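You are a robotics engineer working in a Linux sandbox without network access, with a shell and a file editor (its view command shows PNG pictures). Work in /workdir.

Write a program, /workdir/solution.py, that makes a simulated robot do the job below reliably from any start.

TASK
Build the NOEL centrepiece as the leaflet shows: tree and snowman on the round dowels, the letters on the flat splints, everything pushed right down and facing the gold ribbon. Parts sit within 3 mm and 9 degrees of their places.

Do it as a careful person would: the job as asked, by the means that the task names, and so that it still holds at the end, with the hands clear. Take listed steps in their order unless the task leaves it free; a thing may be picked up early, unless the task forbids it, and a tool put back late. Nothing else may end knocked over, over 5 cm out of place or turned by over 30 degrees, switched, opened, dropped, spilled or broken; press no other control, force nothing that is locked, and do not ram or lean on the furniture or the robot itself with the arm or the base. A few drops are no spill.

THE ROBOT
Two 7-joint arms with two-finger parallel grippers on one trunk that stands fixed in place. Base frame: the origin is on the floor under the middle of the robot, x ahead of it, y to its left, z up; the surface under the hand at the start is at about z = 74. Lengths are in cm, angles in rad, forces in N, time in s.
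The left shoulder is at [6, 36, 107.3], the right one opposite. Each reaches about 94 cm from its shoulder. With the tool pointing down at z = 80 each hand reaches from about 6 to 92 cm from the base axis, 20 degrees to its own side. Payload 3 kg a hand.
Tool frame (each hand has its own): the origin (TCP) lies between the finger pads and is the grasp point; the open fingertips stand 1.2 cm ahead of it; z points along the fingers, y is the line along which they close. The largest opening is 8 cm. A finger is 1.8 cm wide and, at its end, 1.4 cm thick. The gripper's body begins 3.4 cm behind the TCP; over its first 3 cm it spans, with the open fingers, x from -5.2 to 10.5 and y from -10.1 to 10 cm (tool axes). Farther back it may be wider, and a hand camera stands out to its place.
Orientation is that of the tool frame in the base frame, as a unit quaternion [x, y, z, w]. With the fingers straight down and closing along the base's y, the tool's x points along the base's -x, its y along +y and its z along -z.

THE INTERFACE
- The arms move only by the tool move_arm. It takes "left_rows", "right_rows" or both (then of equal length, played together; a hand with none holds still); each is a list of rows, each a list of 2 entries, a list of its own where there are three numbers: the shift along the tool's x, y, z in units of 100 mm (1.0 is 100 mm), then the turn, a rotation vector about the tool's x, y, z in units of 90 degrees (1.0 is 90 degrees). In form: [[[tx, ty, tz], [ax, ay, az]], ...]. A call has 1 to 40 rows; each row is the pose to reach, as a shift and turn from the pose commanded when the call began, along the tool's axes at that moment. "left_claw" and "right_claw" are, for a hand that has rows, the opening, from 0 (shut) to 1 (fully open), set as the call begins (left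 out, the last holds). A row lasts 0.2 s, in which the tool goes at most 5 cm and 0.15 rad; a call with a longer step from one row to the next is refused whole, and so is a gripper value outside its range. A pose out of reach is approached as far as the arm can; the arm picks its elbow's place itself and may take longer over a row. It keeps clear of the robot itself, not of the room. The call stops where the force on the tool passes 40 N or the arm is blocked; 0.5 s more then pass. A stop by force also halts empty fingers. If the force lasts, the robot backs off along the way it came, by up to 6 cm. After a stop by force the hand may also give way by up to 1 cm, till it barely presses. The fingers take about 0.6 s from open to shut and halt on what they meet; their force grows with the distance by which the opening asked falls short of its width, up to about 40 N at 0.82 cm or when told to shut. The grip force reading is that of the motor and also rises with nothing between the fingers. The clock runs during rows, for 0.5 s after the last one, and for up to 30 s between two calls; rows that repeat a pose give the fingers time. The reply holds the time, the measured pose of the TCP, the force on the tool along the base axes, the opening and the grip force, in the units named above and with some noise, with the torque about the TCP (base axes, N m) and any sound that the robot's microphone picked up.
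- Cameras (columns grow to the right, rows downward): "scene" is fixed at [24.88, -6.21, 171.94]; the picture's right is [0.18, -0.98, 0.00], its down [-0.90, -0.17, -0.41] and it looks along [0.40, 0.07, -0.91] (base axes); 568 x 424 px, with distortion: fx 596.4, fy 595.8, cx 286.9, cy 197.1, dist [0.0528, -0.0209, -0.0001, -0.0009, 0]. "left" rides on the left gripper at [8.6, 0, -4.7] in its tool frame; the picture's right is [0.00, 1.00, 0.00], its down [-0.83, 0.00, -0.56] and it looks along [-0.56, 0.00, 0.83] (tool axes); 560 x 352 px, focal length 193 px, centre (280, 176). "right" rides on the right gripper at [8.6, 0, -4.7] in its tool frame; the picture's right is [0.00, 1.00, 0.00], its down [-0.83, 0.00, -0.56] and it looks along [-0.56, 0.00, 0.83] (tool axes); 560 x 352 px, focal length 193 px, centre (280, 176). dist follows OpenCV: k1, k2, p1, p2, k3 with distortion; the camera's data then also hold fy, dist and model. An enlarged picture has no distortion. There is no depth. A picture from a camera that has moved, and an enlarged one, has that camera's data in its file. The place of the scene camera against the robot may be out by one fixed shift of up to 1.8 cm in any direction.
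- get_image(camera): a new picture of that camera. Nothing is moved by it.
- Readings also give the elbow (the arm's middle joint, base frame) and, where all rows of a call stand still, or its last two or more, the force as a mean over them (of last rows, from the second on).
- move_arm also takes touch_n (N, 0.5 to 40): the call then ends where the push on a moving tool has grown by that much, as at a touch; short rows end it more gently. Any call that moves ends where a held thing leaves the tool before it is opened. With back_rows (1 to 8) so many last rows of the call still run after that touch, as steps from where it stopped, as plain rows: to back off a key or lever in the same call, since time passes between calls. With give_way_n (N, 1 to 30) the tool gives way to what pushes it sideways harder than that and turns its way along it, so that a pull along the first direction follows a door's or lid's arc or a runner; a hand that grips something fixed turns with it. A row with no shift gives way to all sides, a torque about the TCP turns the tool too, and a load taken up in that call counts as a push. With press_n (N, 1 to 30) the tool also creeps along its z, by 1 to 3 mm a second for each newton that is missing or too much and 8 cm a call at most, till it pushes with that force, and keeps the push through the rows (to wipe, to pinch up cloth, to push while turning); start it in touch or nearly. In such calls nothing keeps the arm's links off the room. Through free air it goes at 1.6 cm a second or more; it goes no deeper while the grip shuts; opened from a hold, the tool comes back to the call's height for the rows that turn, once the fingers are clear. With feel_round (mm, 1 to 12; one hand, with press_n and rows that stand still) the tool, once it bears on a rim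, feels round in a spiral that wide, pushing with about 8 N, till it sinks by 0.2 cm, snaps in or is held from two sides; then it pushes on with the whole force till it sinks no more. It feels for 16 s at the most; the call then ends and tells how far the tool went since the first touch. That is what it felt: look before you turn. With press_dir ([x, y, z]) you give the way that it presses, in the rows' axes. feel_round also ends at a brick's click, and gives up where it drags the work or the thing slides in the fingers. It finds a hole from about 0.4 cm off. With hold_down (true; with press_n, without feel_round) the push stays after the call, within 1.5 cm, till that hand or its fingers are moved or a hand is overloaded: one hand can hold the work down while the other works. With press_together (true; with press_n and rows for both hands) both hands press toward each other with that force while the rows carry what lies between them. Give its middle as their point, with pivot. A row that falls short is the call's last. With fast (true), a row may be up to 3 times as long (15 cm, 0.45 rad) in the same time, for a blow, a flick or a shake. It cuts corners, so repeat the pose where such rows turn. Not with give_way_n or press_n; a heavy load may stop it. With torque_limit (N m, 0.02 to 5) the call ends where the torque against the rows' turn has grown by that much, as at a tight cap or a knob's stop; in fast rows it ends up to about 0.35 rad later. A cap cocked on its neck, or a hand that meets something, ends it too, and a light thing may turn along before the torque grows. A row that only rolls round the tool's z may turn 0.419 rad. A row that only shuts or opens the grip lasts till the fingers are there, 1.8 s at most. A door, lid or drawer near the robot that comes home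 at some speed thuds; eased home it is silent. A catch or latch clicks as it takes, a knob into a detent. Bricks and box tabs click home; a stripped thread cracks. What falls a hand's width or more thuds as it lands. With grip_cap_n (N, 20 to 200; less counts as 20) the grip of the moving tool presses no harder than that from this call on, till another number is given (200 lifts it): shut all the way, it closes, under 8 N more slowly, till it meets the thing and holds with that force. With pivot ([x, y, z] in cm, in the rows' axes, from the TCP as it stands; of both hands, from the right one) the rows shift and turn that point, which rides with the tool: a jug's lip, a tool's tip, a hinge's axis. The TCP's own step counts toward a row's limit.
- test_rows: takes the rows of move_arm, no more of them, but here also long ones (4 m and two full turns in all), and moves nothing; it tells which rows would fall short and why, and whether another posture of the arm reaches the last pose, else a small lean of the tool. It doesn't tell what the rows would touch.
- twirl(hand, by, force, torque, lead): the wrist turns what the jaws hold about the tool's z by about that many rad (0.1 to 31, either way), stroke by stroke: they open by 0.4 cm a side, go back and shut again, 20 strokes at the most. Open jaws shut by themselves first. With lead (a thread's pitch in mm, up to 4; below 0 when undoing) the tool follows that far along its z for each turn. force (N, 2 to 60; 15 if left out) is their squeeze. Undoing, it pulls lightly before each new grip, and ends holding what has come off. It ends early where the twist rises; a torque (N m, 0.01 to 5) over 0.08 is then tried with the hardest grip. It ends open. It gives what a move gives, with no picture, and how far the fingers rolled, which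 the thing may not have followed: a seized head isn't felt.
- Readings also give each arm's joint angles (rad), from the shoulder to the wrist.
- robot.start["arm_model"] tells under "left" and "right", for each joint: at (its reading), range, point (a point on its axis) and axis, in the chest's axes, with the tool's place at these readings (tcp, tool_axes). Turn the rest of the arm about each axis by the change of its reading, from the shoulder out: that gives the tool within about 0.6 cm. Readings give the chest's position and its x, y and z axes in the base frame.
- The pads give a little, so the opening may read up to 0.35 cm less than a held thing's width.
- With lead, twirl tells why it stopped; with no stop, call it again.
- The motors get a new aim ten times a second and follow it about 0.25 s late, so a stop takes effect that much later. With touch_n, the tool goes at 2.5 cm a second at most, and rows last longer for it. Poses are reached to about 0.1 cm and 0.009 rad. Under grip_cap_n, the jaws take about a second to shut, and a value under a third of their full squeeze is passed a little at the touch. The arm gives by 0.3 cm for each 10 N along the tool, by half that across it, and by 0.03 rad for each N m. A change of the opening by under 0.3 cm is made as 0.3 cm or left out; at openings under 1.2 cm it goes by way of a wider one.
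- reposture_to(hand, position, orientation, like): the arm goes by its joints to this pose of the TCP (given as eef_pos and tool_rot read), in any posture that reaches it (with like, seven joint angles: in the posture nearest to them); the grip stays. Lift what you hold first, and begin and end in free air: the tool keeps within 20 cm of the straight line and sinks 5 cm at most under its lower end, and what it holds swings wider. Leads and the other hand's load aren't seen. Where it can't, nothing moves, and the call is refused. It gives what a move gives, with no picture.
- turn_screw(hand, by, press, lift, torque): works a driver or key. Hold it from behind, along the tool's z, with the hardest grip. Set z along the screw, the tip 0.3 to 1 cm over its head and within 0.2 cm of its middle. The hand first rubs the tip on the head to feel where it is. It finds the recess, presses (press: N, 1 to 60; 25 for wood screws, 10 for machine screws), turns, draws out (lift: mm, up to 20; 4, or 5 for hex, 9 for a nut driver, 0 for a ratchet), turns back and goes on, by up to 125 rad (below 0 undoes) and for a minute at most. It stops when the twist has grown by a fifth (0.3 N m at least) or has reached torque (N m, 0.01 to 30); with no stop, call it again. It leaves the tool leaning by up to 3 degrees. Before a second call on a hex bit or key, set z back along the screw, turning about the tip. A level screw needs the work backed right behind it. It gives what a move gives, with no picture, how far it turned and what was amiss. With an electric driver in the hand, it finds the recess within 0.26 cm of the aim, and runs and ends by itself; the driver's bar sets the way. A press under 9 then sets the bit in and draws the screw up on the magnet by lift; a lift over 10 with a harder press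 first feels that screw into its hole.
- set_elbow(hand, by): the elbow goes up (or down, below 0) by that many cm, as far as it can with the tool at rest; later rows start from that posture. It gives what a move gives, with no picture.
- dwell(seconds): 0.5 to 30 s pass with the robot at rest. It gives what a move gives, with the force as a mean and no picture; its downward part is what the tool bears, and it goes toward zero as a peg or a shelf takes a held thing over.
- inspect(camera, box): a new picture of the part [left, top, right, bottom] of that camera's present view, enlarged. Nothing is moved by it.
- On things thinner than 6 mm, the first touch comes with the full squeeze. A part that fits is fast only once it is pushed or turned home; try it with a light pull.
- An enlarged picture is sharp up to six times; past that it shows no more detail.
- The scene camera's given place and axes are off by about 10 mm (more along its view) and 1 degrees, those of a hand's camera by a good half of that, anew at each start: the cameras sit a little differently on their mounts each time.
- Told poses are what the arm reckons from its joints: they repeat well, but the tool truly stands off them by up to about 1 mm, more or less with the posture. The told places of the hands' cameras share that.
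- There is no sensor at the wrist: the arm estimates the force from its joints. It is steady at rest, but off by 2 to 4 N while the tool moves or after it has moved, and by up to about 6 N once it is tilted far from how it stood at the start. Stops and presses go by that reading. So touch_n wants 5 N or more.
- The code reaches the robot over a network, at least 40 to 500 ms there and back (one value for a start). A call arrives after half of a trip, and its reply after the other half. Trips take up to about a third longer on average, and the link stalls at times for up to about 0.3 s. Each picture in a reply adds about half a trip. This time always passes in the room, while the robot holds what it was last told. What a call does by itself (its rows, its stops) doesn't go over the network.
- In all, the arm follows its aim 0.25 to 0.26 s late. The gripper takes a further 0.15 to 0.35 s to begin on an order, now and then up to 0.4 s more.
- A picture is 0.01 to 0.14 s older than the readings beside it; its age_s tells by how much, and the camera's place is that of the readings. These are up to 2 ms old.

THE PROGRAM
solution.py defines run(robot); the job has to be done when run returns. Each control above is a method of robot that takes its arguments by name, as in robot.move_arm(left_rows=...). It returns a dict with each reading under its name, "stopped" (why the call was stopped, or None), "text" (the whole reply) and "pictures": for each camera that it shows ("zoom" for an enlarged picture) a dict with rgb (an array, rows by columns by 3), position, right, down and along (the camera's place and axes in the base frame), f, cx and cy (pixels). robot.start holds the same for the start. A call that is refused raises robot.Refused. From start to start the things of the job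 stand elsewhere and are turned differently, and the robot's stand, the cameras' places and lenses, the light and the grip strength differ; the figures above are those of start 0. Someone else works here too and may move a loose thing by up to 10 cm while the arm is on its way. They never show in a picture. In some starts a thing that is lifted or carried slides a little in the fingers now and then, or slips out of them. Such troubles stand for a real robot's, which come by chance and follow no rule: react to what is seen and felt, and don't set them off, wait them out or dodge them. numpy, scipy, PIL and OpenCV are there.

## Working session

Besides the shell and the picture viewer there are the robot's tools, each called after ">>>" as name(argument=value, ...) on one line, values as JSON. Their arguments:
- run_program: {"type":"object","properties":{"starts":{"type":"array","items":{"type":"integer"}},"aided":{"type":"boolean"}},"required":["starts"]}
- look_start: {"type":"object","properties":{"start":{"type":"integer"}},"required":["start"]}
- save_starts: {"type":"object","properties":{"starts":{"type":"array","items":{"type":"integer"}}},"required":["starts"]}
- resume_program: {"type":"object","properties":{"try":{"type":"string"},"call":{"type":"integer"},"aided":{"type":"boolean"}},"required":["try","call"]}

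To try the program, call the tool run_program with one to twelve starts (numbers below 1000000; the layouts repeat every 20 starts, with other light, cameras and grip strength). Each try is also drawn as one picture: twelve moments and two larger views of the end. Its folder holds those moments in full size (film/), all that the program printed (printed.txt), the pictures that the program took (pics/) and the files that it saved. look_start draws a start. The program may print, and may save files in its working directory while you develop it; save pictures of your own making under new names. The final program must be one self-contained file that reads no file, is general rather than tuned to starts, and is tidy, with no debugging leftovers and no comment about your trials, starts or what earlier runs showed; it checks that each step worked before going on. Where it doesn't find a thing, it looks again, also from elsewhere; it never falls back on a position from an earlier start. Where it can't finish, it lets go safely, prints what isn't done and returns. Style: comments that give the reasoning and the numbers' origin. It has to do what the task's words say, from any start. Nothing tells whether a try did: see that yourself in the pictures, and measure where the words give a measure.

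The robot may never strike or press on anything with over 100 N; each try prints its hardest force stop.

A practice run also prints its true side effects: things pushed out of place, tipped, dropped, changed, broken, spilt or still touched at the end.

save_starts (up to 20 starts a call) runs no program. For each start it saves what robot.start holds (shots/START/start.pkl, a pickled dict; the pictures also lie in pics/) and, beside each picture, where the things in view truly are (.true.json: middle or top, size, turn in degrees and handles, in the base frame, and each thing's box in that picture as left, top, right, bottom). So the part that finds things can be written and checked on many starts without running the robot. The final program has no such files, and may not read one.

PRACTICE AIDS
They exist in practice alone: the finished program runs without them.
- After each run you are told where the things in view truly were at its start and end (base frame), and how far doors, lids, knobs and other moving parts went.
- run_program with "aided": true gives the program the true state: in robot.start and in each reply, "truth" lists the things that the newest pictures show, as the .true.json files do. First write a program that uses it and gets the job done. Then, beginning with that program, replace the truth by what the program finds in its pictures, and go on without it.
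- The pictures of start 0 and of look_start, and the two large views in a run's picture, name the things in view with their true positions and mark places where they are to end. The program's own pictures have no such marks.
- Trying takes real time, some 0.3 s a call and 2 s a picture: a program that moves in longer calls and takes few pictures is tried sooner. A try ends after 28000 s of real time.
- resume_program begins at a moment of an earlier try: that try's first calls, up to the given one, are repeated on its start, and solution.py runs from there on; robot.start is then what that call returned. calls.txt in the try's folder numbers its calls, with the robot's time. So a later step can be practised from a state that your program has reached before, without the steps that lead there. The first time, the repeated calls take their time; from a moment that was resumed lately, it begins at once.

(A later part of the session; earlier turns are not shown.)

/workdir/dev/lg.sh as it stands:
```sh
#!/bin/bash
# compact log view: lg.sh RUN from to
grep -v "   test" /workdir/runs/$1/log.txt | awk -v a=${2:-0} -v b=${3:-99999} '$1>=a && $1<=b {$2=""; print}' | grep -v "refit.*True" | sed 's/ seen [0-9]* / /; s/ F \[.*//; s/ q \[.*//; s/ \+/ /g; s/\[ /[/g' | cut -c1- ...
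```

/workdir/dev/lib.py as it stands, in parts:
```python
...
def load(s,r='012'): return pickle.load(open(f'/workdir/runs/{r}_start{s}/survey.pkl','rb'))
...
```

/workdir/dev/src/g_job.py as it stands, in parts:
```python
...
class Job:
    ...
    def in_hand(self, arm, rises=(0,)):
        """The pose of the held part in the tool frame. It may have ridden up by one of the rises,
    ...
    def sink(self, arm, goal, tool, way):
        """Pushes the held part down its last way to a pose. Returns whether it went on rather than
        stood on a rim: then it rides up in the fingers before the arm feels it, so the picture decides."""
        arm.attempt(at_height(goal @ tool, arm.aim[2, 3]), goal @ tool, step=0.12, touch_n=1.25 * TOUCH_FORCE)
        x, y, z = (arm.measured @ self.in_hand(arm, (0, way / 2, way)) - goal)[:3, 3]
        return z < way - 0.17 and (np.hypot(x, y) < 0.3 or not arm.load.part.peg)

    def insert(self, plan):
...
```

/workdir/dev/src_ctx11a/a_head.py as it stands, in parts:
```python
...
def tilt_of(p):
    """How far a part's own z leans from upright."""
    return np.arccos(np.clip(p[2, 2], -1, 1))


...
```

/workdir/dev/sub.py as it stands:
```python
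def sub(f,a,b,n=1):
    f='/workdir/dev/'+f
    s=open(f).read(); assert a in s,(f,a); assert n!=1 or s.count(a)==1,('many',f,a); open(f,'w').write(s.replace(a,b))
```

```bash
cd /workdir/dev; cat > e.py <<'E'
from sub import sub
sub('src/g_job.py','''        x, y, z = (arm.measured @ self.in_hand(arm, (0, way / 2, way)) - goal)[:3, 3]
        return z < way - 0.17 and (np.hypot(x, y) < 0.3 or not arm.load.part.peg)
''','''        placed = arm.measured @ self.in_hand(arm, (0, way / 2, way))
        x, y, z = (placed - goal)[:3, 3]
        return z < way - 0.17 and tilt_of(placed) < 0.2 and (np.hypot(x, y) < 0.3 or not arm.load.part.peg)
''')
E
python3 e.py; python3 - <<'E'
def line(s,drop,upto): return '%d: '%s+' '.join(('%d' if k in drop else '+%d')%k for k in range(18) if k in drop or k in upto)
A=range(18)
L=[line(65,(14,15,16,17),A),line(66,(14,15,16,17),A),line(67,(14,15,16,17),A),line(68,(9,15,16,17),A),
line(69,(2,3,4,5,6),(0,)),line(70,(7,8,9,10),range(7)),line(71,(0,1,7,8,11,12),range(7)),line(72,(3,6,8,9,13),range(13))]
open('drop.txt','w').write('\n'.join(L)+'\n'); print('\n'.join(L))
E
./build.sh hook_log.py hook_drop.py
```

```text
65: +0 +1 +2 +3 +4 +5 +6 +7 +8 +9 +10 +11 +12 +13 14 15 16 17
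66: +0 +1 +2 +3 +4 +5 +6 +7 +8 +9 +10 +11 +12 +13 14 15 16 17
67: +0 +1 +2 +3 +4 +5 +6 +7 +8 +9 +10 +11 +12 +13 14 15 16 17
68: +0 +1 +2 +3 +4 +5 +6 +7 +8 9 +10 +11 +12 +13 +14 15 16 17
69: +0 2 3 4 5 6
70: +0 +1 +2 +3 +4 +5 +6 7 8 9 10
71: 0 1 +2 +3 +4 +5 +6 7 8 11 12
72: +0 +1 +2 3 +4 +5 6 +7 8 9 +10 +11 +12 13
```

>>> run_program(starts=[65,66,67,68,69,70,71,72])

```text
start 65: the program ran to its end; ended at 1901 s after 1587 calls; force stops 0; side effects: none; picture: runs/050_start65/film.png
truly, at the start (base frame, cm): round bamboo dowel middle [54.1, 28.9, 80.4], turned -90.0 degrees; round bamboo dowel middle [54.1, 25.0, 80.4], turned -90.0 degrees; flat bamboo splint middle [34.3, 31.8, 76.5], turned -90.0 degrees; flat bamboo splint middle [34.3, 29.2, 76.5], turned -90.0 degrees; flat bamboo splint middle [34.3, 26.6, 76.5], turned -90.0 degrees; largest green tree tier middle [45.8, 19.0, 75.9], turned -90.0 degrees; large green tree tier middle [55.8, 39.1, 75.6], turned -83.0 degrees; small green tree tier middle [36.5, 38.5, 75.8], turned -12.0 degrees; smallest green tree tier middle [37.5, 20.4, 75.9], turned 83.0 degrees; gold tree star middle [54.2, 17.0, 77.1], turned -90.0 degrees; snowman body middle [54.0, -11.1, 77.1], turned 20.0 degrees; snowman head middle [53.9, -35.3, 76.6], turned 39.0 degrees; black snowman hat middle [45.7, -35.3, 75.9], turned -113.0 degrees; red letter n middle [44.8, -29.4, 78.0], turned -90.0 degrees; red letter o middle [36.3, -20.4, 78.0], turned -90.0 degrees; red letter e middle [39.8, -35.9, 78.0], turned -83.0 degrees
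truly, at the end (base frame, cm): flat bamboo splint middle [37.2, -9.1, 77.2], turned 90.0 degrees; largest green tree tier middle [43.4, 7.2, 78.7], turned -106.0 degrees; large green tree tier middle [43.3, 7.2, 80.7], turned 161.0 degrees; small green tree tier middle [43.3, 7.2, 82.7], turned -142.0 degrees; smallest green tree tier middle [43.4, 7.2, 84.7], turned 89.0 degrees; gold tree star middle [43.4, 7.2, 87.9], turned -91.0 degrees; snowman body middle [43.4, -7.2, 79.9], turned -90.0 degrees; snowman head middle [42.9, -7.2, 83.9], turned -90.0 degrees; black snowman hat middle [43.4, -7.2, 86.7], turned 113.0 degrees; red letter n middle [37.2, 8.8, 80.8], turned -90.0 degrees; red letter o middle [37.2, 2.5, 80.8], turned 91.0 degrees; red letter e middle [37.2, -3.4, 80.8], turned -89.0 degrees; red letter l middle [37.2, -9.2, 80.8], turned -90.0 degrees
the N test drop
>> the N True steps 3 time 168
the L test drop
>> the L True steps 4 time 213
the O test drop
>> the O True steps 4 time 282
the E test drop
>> the E True steps 3 time 158
The centrepiece is built.

start 66: the program ran to its end; ended at 2940 s after 2003 calls; force stops 0; side effects: none; picture: runs/050_start66/film.png
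truly, at the start (base frame, cm): round bamboo dowel middle [59.1, 18.9, 80.4], turned -90.0 degrees; round bamboo dowel middle [59.1, 15.0, 80.4], turned -90.0 degrees; flat bamboo splint middle [39.3, 21.8, 76.5], turned -90.0 degrees; largest green tree tier middle [50.8, 9.0, 75.9], turned -90.0 degrees; large green tree tier middle [46.0, 18.2, 75.9], turned -90.0 degrees; small green tree tier middle [34.9, 22.7, 75.9], turned -46.0 degrees; smallest green tree tier middle [45.3, 12.4, 75.9], turned 108.0 degrees; gold tree star middle [59.2, 7.0, 77.1], turned -90.0 degrees; snowman body middle [59.2, -26.5, 77.1], turned -90.0 degrees; snowman head middle [46.8, -36.8, 76.6], turned 67.0 degrees; black snowman hat middle [62.1, -35.4, 75.9], turned -19.0 degrees; red letter n middle [53.0, -41.4, 78.0], turned 78.0 degrees; red letter o middle [43.6, -29.0, 78.0], turned 34.0 degrees; red letter e middle [35.7, -38.6, 78.0], turned 90.0 degrees; red letter l middle [51.8, -30.2, 78.0], turned 177.0 degrees; centrepiece leaflet middle [78.9, -11.3, 87.3], turned -100.0 degrees
truly, at the end (base frame, cm): flat bamboo splint middle [42.3, -19.1, 77.2], turned 90.0 degrees; flat bamboo splint middle [42.3, 0.6, 77.2], turned -89.0 degrees; flat bamboo splint middle [42.3, -7.5, 77.2], turned -90.0 degrees; largest green tree tier middle [48.5, -2.9, 78.7], turned -109.0 degrees; large green tree tier middle [48.5, -2.9, 80.7], turned -46.0 degrees; small green tree tier middle [48.5, -2.9, 82.7], turned -104.0 degrees; smallest green tree tier middle [48.5, -2.9, 84.7], turned 88.0 degrees; gold tree star middle [48.5, -2.9, 87.9], turned -92.0 degrees; snowman body middle [48.5, -17.2, 79.9], turned -90.0 degrees; snowman head middle [47.9, -17.1, 83.9],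 turned -103.0 degrees; black snowman hat middle [46.2, -26.7, 75.9], turned 25.0 degrees; red letter n middle [42.3, -1.2, 80.8], turned -89.0 degrees; red letter o middle [42.3, -7.5, 80.8], turned 90.0 degrees; red letter e middle [42.3, -13.5, 80.8], turned -90.0 degrees; red letter l middle [51.1, -26.1, 76.7], turned -56.0 degrees
the N test drop
>> the N True steps 5 time 458
the L test drop
GAVE UP the L
>> the L False steps 11 time 735
the O test drop
>> the O True steps 3 time 182
the E test drop
>> the E True steps 5 time 400
Not done: the L

start 67: the program ran to its end; ended at 2347 s after 1921 calls; force stops 0; side effects: none; picture: runs/050_start67/film.png
truly, at the start (base frame, cm): round bamboo dowel middle [54.1, 23.9, 80.4], turned -90.0 degrees; round bamboo dowel middle [54.1, 20.0, 80.4], turned -90.0 degrees; flat bamboo splint middle [34.3, 19.0, 76.5], turned -90.0 degrees; largest green tree tier middle [45.8, 14.0, 75.9], turned -90.0 degrees; large green tree tier middle [41.7, 25.4, 75.9], turned 173.0 degrees; small green tree tier middle [32.7, 34.2, 75.5], turned -129.0 degrees; smallest green tree tier middle [37.6, 16.3, 75.9], turned 170.0 degrees; gold tree star middle [54.2, 12.0, 77.1], turned -90.0 degrees; snowman body middle [66.1, -31.5, 76.2], turned -68.0 degrees; snowman head middle [53.7, -29.5, 76.6], turned -90.0 degrees; black snowman hat middle [35.1, -33.6, 75.9], turned -22.0 degrees; red letter n middle [47.4, -38.6, 78.0], turned 26.0 degrees; red letter o middle [36.3, -25.3, 78.0], turned -90.0 degrees; red letter e middle [38.4, -40.9, 78.0], turned 159.0 degrees; red letter l middle [46.0, -26.7, 78.0], turned 88.0 degrees; white foam plinth middle [40.8, -5.0, 76.3], turned -90.0 degrees
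truly, at the end (base frame, cm): flat bamboo splint middle [37.2, 5.7, 77.2], turned 90.0 degrees; flat bamboo splint middle [37.1, -14.1, 77.2], turned 89.0 degrees; largest green tree tier middle [43.4, 2.2, 78.7], turned -113.0 degrees; large green tree tier middle [43.3, 2.2, 80.7], turned 134.0 degrees; small green tree tier middle [43.3, 2.2, 82.7], turned -136.0 degrees; smallest green tree tier middle [43.3, 2.2, 84.7], turned 134.0 degrees; gold tree star middle [43.3, 2.2, 87.9], turned -91.0 degrees; snowman body middle [43.3, -12.2, 79.9], turned -90.0 degrees; snowman head middle [42.8, -12.2, 83.9], turned -90.0 degrees; black snowman hat middle [43.3, -12.2, 86.7], turned -53.0 degrees; red letter n middle [37.2, 3.8, 80.8], turned -90.0 degrees; red letter o middle [37.1, -2.5, 80.8], turned 90.0 degrees; red letter e middle [37.1, -8.5, 80.8], turned -90.0 degrees; red letter l middle [37.1, -14.1, 80.8], turned -92.0 degrees
the small tier it is not in the hand
the N it is not in the hand
the N test drop
>> the N True steps 5 time 438
the L test drop
>> the L True steps 5 time 323
the O test drop
>> the O True steps 4 time 248
the E test drop
>> the E True steps 4 time 252
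The centrepiece is built.

start 68: the program ran to its end; ended at 2441 s after 1712 calls; force stops 2, the hardest at 40 N; side effects: none; picture: runs/050_start68/film.png
truly, at the start (base frame, cm): round bamboo dowel middle [64.1, 33.9, 80.4], turned -90.0 degrees; round bamboo dowel middle [64.1, 30.0, 80.4], turned -90.0 degrees; flat bamboo splint middle [44.3, 29.0, 76.5], turned -90.0 degrees; largest green tree tier middle [55.8, 24.0, 75.9], turned -90.0 degrees; large green tree tier middle [37.6, 37.6, 75.6], turned -125.0 degrees; small green tree tier middle [50.5, 37.4, 75.9], turned -5.0 degrees; smallest green tree tier middle [48.7, 28.5, 75.9], turned -139.0 degrees; gold tree star middle [63.8, 0.1, 77.1], turned -12.0 degrees; snowman body middle [62.9, -11.2, 77.1], turned -11.0 degrees; snowman head middle [68.8, -24.8, 76.6], turned 114.0 degrees; black snowman hat middle [47.2, -30.6, 75.9], turned 18.0 degrees; red letter n middle [61.0, -30.3, 78.0], turned 162.0 degrees; red letter o middle [46.3, -15.4, 78.0], turned -90.0 degrees; red letter e middle [53.4, -28.4, 78.0], turned 179.0 degrees; red letter l middle [54.6, -13.5, 78.0], turned 141.0 degrees; white foam plinth middle [50.8, 5.0, 76.3], turned -90.0 degrees
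truly, at the end (base frame, cm): flat bamboo splint middle [47.2, -4.0, 77.2], turned 90.0 degrees; largest green tree tier middle [53.4, 12.2, 78.7], turned -108.0 degrees; large green tree tier middle [53.4, 12.2, 80.7], turned 27.0 degrees; small green tree tier middle [53.4, 12.3, 82.7], turned -71.0 degrees; smallest green tree tier middle [53.4, 12.3, 84.7], turned -177.0 degrees; gold tree star middle [53.4, 12.3, 87.9], turned -87.0 degrees; snowman body middle [53.4, -2.1, 79.9], turned -90.0 degrees; snowman head middle [52.9, -2.1, 83.9], turned -93.0 degrees; black snowman hat middle [53.4, -2.1, 86.7], turned -138.0 degrees; red letter n middle [47.2, 13.9, 80.8], turned -90.0 degrees; red letter o middle [47.2, 7.6, 80.8], turned -90.0 degrees; red letter e middle [47.3, 1.6, 80.8], turned -90.0 degrees; red letter l middle [47.2, -4.1, 80.8], turned -90.0 degrees
the small tier it has moved
the head: it is turned
the hat test drop
>> the hat True steps 4 time 288
the L test drop
>> the L True steps 4 time 315
the O test drop
>> the O True steps 3 time 184
the E test drop
>> the E True steps 3 time 193
The centrepiece is built.

start 69: the program ran to its end; ended at 1124 s after 844 calls; force stops 0; side effects: none; picture: runs/050_start69/film.png
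truly, at the start (base frame, cm): round bamboo dowel middle [59.1, 18.9, 80.4], turned -90.0 degrees; round bamboo dowel middle [59.3, 15.1, 80.4], turned -90.0 degrees; flat bamboo splint middle [39.3, 21.8, 76.5], turned -90.0 degrees; flat bamboo splint middle [39.3, 19.2, 76.5], turned -90.0 degrees; flat bamboo splint middle [39.3, 16.6, 76.5], turned -90.0 degrees; flat bamboo splint middle [39.3, 14.0, 76.5], turned -90.0 degrees; largest green tree tier middle [50.8, 9.0, 75.9], turned -90.0 degrees; large green tree tier middle [33.2, 23.6, 75.7], turned 72.0 degrees; small green tree tier middle [33.3, 2.4, 75.8], turned 25.0 degrees; smallest green tree tier middle [42.8, 8.8, 75.9], turned -90.0 degrees; gold tree star middle [59.2, 7.0, 77.1], turned -90.0 degrees; snowman body middle [60.1, -20.2, 77.1], turned 91.0 degrees; snowman head middle [63.7, -40.8, 76.6], turned 2.0 degrees; black snowman hat middle [43.3, -38.2, 75.9], turned 43.0 degrees; red letter n middle [51.1, -35.2, 78.0], turned -178.0 degrees; red letter o middle [37.4, -30.9, 78.0], turned 178.0 degrees
truly, at the end (base frame, cm): round bamboo dowel middle [59.1, 18.9, 80.4], turned -90.0 degrees; round bamboo dowel middle [48.3, -2.8, 81.1], turned -121.0 degrees; flat bamboo splint middle [39.3, 21.8, 76.5], turned -90.0 degrees; flat bamboo splint middle [39.3, 19.2, 76.5], turned -90.0 degrees; flat bamboo splint middle [39.3, 16.6, 76.5], turned -90.0 degrees; flat bamboo splint middle [39.3, 14.0, 76.5], turned -90.0 degrees; largest green tree tier middle [48.3, -2.8, 78.7], turned 160.0 degrees; large green tree tier middle [48.3, -2.8, 80.7], turned 82.0 degrees; small green tree tier middle [48.3, -2.9, 82.7], turned -67.0 degrees; smallest green tree tier middle [48.3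, -2.9, 84.7], turned -76.0 degrees; gold tree star middle [48.3, -2.9, 87.9], turned -90.0 degrees; snowman body middle [60.1, -20.2, 77.1], turned 91.0 degrees; snowman head middle [63.7, -40.8, 76.6], turned 2.0 degrees; black snowman hat middle [43.3, -38.2, 75.9], turned 43.0 degrees; red letter n middle [51.1, -35.2, 78.0], turned -178.0 degrees; red letter o middle [37.4, -30.9, 78.0], turned 178.0 degrees
the largest tier test drop
>> the largest tier True steps 3 time 161
the large tier test drop
>> the large tier True steps 4 time 274
the small tier test drop
>> the small tier True steps 3 time 175
the smallest tier test drop
>> the smallest tier True steps 3 time 150
the star test drop
>> the star True steps 3 time 177
Not done: the snowman's dowel, the body, the head, the hat, the O's splint, the N's splint, the E's splint, the L's splint, the N, the L, the O, the E

start 70: the program ran to its end; ended at 1837 s after 1217 calls; force stops 0; side effects: none; picture: runs/050_start70/film.png
truly, at the start (base frame, cm): round bamboo dowel middle [64.1, 33.9, 80.4], turned -90.0 degrees; round bamboo dowel middle [64.3, 30.1, 80.4], turned -90.0 degrees; flat bamboo splint middle [44.3, 36.8, 76.5], turned -90.0 degrees; flat bamboo splint middle [44.3, 31.6, 76.5], turned -90.0 degrees; largest green tree tier middle [55.8, 24.0, 75.9], turned -90.0 degrees; large green tree tier middle [40.2, 31.9, 75.9], turned 99.0 degrees; small green tree tier middle [41.0, 10.5, 75.9], turned -95.0 degrees; smallest green tree tier middle [48.7, 28.8, 75.9], turned -75.0 degrees; gold tree star middle [71.2, 27.4, 76.2], turned 59.0 degrees; snowman body middle [75.4, -25.0, 76.2], turned 8.0 degrees; snowman head middle [63.6, -19.5, 76.6], turned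 -90.0 degrees; black snowman hat middle [61.3, -27.9, 75.9], turned 154.0 degrees; red letter n middle [53.3, -24.5, 78.0], turned 94.0 degrees; red letter o middle [46.3, -15.4, 78.0], turned -90.0 degrees; red letter e middle [44.7, -22.7, 78.0], turned 147.0 degrees; red letter l middle [50.9, -16.9, 78.0], turned 17.0 degrees
truly, at the end (base frame, cm): flat bamboo splint middle [44.3, 36.8, 76.5], turned -90.0 degrees; flat bamboo splint middle [44.3, 34.2, 76.5], turned -90.0 degrees; flat bamboo splint middle [44.3, 31.6, 76.5], turned -90.0 degrees; flat bamboo splint middle [47.3, 7.6, 77.2], turned -90.0 degrees; largest green tree tier middle [53.4, 12.2, 78.7], turned -114.0 degrees; large green tree tier middle [53.4, 12.2, 80.7], turned 9.0 degrees; small green tree tier middle [53.4, 12.2, 82.7], turned -165.0 degrees; smallest green tree tier middle [53.4, 12.2, 84.7], turned -131.0 degrees; gold tree star middle [53.4, 12.2, 87.9], turned -89.0 degrees; snowman body middle [53.5, -2.2, 79.9], turned -90.0 degrees; snowman head middle [52.9, -2.2, 83.9], turned -90.0 degrees; black snowman hat middle [53.5, -2.2, 86.7], turned 69.0 degrees; red letter n middle [53.3, -24.5, 78.0], turned 94.0 degrees; red letter o middle [46.3, -15.4, 78.0], turned -90.0 degrees; red letter e middle [44.7, -22.7, 78.0], turned 147.0 degrees; red letter l middle [50.9, -16.9, 78.0], turned 17.0 degrees
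the body test drop
>> the body True steps 7 time 624
the head test drop
the head: it is turned
>> the head True steps 4 time 264
the hat test drop
>> the hat True steps 3 time 170
the O's splint test drop
>> the O's splint True steps 3 time 153
Not done: the N's splint, the E's splint, the L's splint, the N, the L, the O, the E

start 71: the program ran to its end; ended at 2604 s after 1876 calls; force stops 0; side effects: none; picture: runs/050_start71/film.png
truly, at the start (base frame, cm): round bamboo dowel middle [59.1, 28.9, 80.4], turned -90.0 degrees; round bamboo dowel middle [59.3, 25.1, 80.4], turned -90.0 degrees; flat bamboo splint middle [39.3, 31.8, 76.5], turned -90.0 degrees; flat bamboo splint middle [39.3, 29.2, 76.5], turned -90.0 degrees; flat bamboo splint middle [39.3, 26.6, 76.5], turned -90.0 degrees; flat bamboo splint middle [39.3, 24.0, 76.5], turned -90.0 degrees; largest green tree tier middle [50.8, 19.0, 75.9], turned -90.0 degrees; large green tree tier middle [34.9, 16.2, 75.9], turned 63.0 degrees; small green tree tier middle [62.8, 33.5, 75.9], turned -44.0 degrees; smallest green tree tier middle [47.0, 24.6, 75.9], turned 89.0 degrees; gold tree star middle [59.2, 17.0, 77.1], turned -90.0 degrees; snowman body middle [57.9, -12.0, 77.1], turned 65.0 degrees; snowman head middle [59.4, -25.1, 76.6], turned -146.0 degrees; black snowman hat middle [60.7, -31.1, 75.9], turned -90.0 degrees; red letter n middle [49.8, -29.4, 78.0], turned -90.0 degrees; red letter o middle [45.2, -21.0, 78.0], turned -26.0 degrees
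truly, at the end (base frame, cm): flat bamboo splint middle [39.3, 31.8, 76.5], turned -90.0 degrees; flat bamboo splint middle [42.2, -3.4, 77.2], turned 91.0 degrees; flat bamboo splint middle [42.3, 10.7, 77.2], turned 90.0 degrees; flat bamboo splint middle [39.3, 24.0, 76.5], turned -90.0 degrees; largest green tree tier middle [48.4, 7.2, 78.7], turned -135.0 degrees; large green tree tier middle [48.4, 7.2, 80.7], turned 59.0 degrees; small green tree tier middle [48.4, 7.2, 82.7], turned -31.0 degrees; smallest green tree tier middle [48.4, 7.2, 84.7], turned 59.0 degrees; gold tree star middle [48.4, 7.2, 87.9], turned -89.0 degrees; snowman body middle [48.4, -7.2, 79.9], turned 90.0 degrees; snowman head middle [47.9, -7.2, 83.9], turned -91.0 degrees; black snowman hat middle [60.7, -31.1, 75.9], turned -90.0 degrees; red letter n middle [49.8, -29.4, 78.0], turned -90.0 degrees; red letter o middle [45.2, -21.0, 78.0], turned -26.0 degrees; red letter e middle [45.7, -29.1, 78.0], turned -98.0 degrees; red letter l middle [52.5, -21.7, 78.0], turned 15.0 degrees
the tree's dowel test drop
>> the tree's dowel True steps 4 time 301
the snowman's dowel test drop
>> the snowman's dowel True steps 3 time 194
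the body test drop
the body it has slid too far in the fingers
the body it has moved
>> the body True steps 6 time 511
the head test drop
the head it is not in the hand
>> the head True steps 9 time 795
the N's splint test drop
>> the N's splint True steps 3 time 214
the E's splint test drop
>> the E's splint True steps 3 time 186
Not done: the hat, the O's splint, the L's splint, the N, the L, the O, the E

start 72: the program ran to its end; ended at 1784 s after 1418 calls; force stops 1, the hardest at 40 N; side effects: none; picture: runs/050_start72/film.png
truly, at the start (base frame, cm): round bamboo dowel middle [64.1, 33.9, 80.4], turned -90.0 degrees; round bamboo dowel middle [64.1, 30.0, 80.4], turned -90.0 degrees; largest green tree tier middle [55.8, 24.0, 75.9], turned -90.0 degrees; large green tree tier middle [50.0, 30.6, 75.9], turned 171.0 degrees; small green tree tier middle [64.1, 41.1, 75.9], turned 153.0 degrees; smallest green tree tier middle [47.8, 23.8, 75.9], turned -90.0 degrees; gold tree star middle [64.2, 22.0, 77.1], turned -90.0 degrees; snowman body middle [62.3, -8.5, 77.1], turned 4.0 degrees; snowman head middle [51.0, -30.8, 76.6], turned -79.0 degrees; black snowman hat middle [67.6, -27.3, 75.9], turned -20.0 degrees; red letter n middle [53.4, -22.8, 78.0], turned 71.0 degrees; red letter o middle [43.1, -15.9, 78.0], turned 149.0 degrees; red letter e middle [42.2, -31.3, 78.0], turned 168.0 degrees; red letter l middle [53.4, -16.3, 78.0], turned -123.0 degrees; white foam plinth middle [50.8, 5.0, 76.3], turned -90.0 degrees; centrepiece work board middle [53.8, 5.0, 75.6], turned -90.0 degrees
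truly, at the end (base frame, cm): flat bamboo splint middle [47.3, 7.6, 77.2], turned -90.0 degrees; flat bamboo splint middle [47.2, 15.7, 77.2], turned 90.0 degrees; flat bamboo splint middle [47.3, 1.6, 77.2], turned -90.0 degrees; flat bamboo splint middle [47.3, -4.0, 77.2], turned -90.0 degrees; largest green tree tier middle [53.4, 12.2, 78.7], turned -120.0 degrees; large green tree tier middle [53.4, 12.2, 80.7], turned 99.0 degrees; small green tree tier middle [53.4, 12.2, 82.7], turned 104.0 degrees; smallest green tree tier middle [53.4, 12.2, 84.7], turned -121.0 degrees; gold tree star middle [53.4, 12.2, 87.9], turned -90.0 degrees; snowman body middle [53.4, -2.1, 79.9], turned -90.0 degrees; snowman head middle [52.9, -2.2, 83.9], turned -90.0 degrees; black snowman hat middle [53.4, -2.2, 86.7], turned 119.0 degrees; red letter n middle [53.4, -22.8, 78.0], turned 71.0 degrees; red letter o middle [43.1, -15.9, 78.0], turned 149.0 degrees; red letter e middle [42.2, -31.3, 78.0], turned 168.0 degrees; red letter l middle [53.4, -16.3, 78.0], turned -123.0 degrees
the large tier test drop
>> the large tier True steps 3 time 150
the star test drop
>> the star True steps 3 time 149
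the head test drop
>> the head True steps 3 time 211
the hat test drop
the hat stopped in row 7 (right hand): the held thing left the tool; the commanded pose is now the measured one
>> the hat True steps 4 time 224
the L's splint test drop
>> the L's splint True steps 5 time 331
Not done: the N, the L, the O, the E
```

```bash
cd /workdir/dev; ./lg.sh 050_start71 | awk '/BUILD k 7/{f=1} f' | cut -c1-220 | head -150
```

```text
(no output)
```

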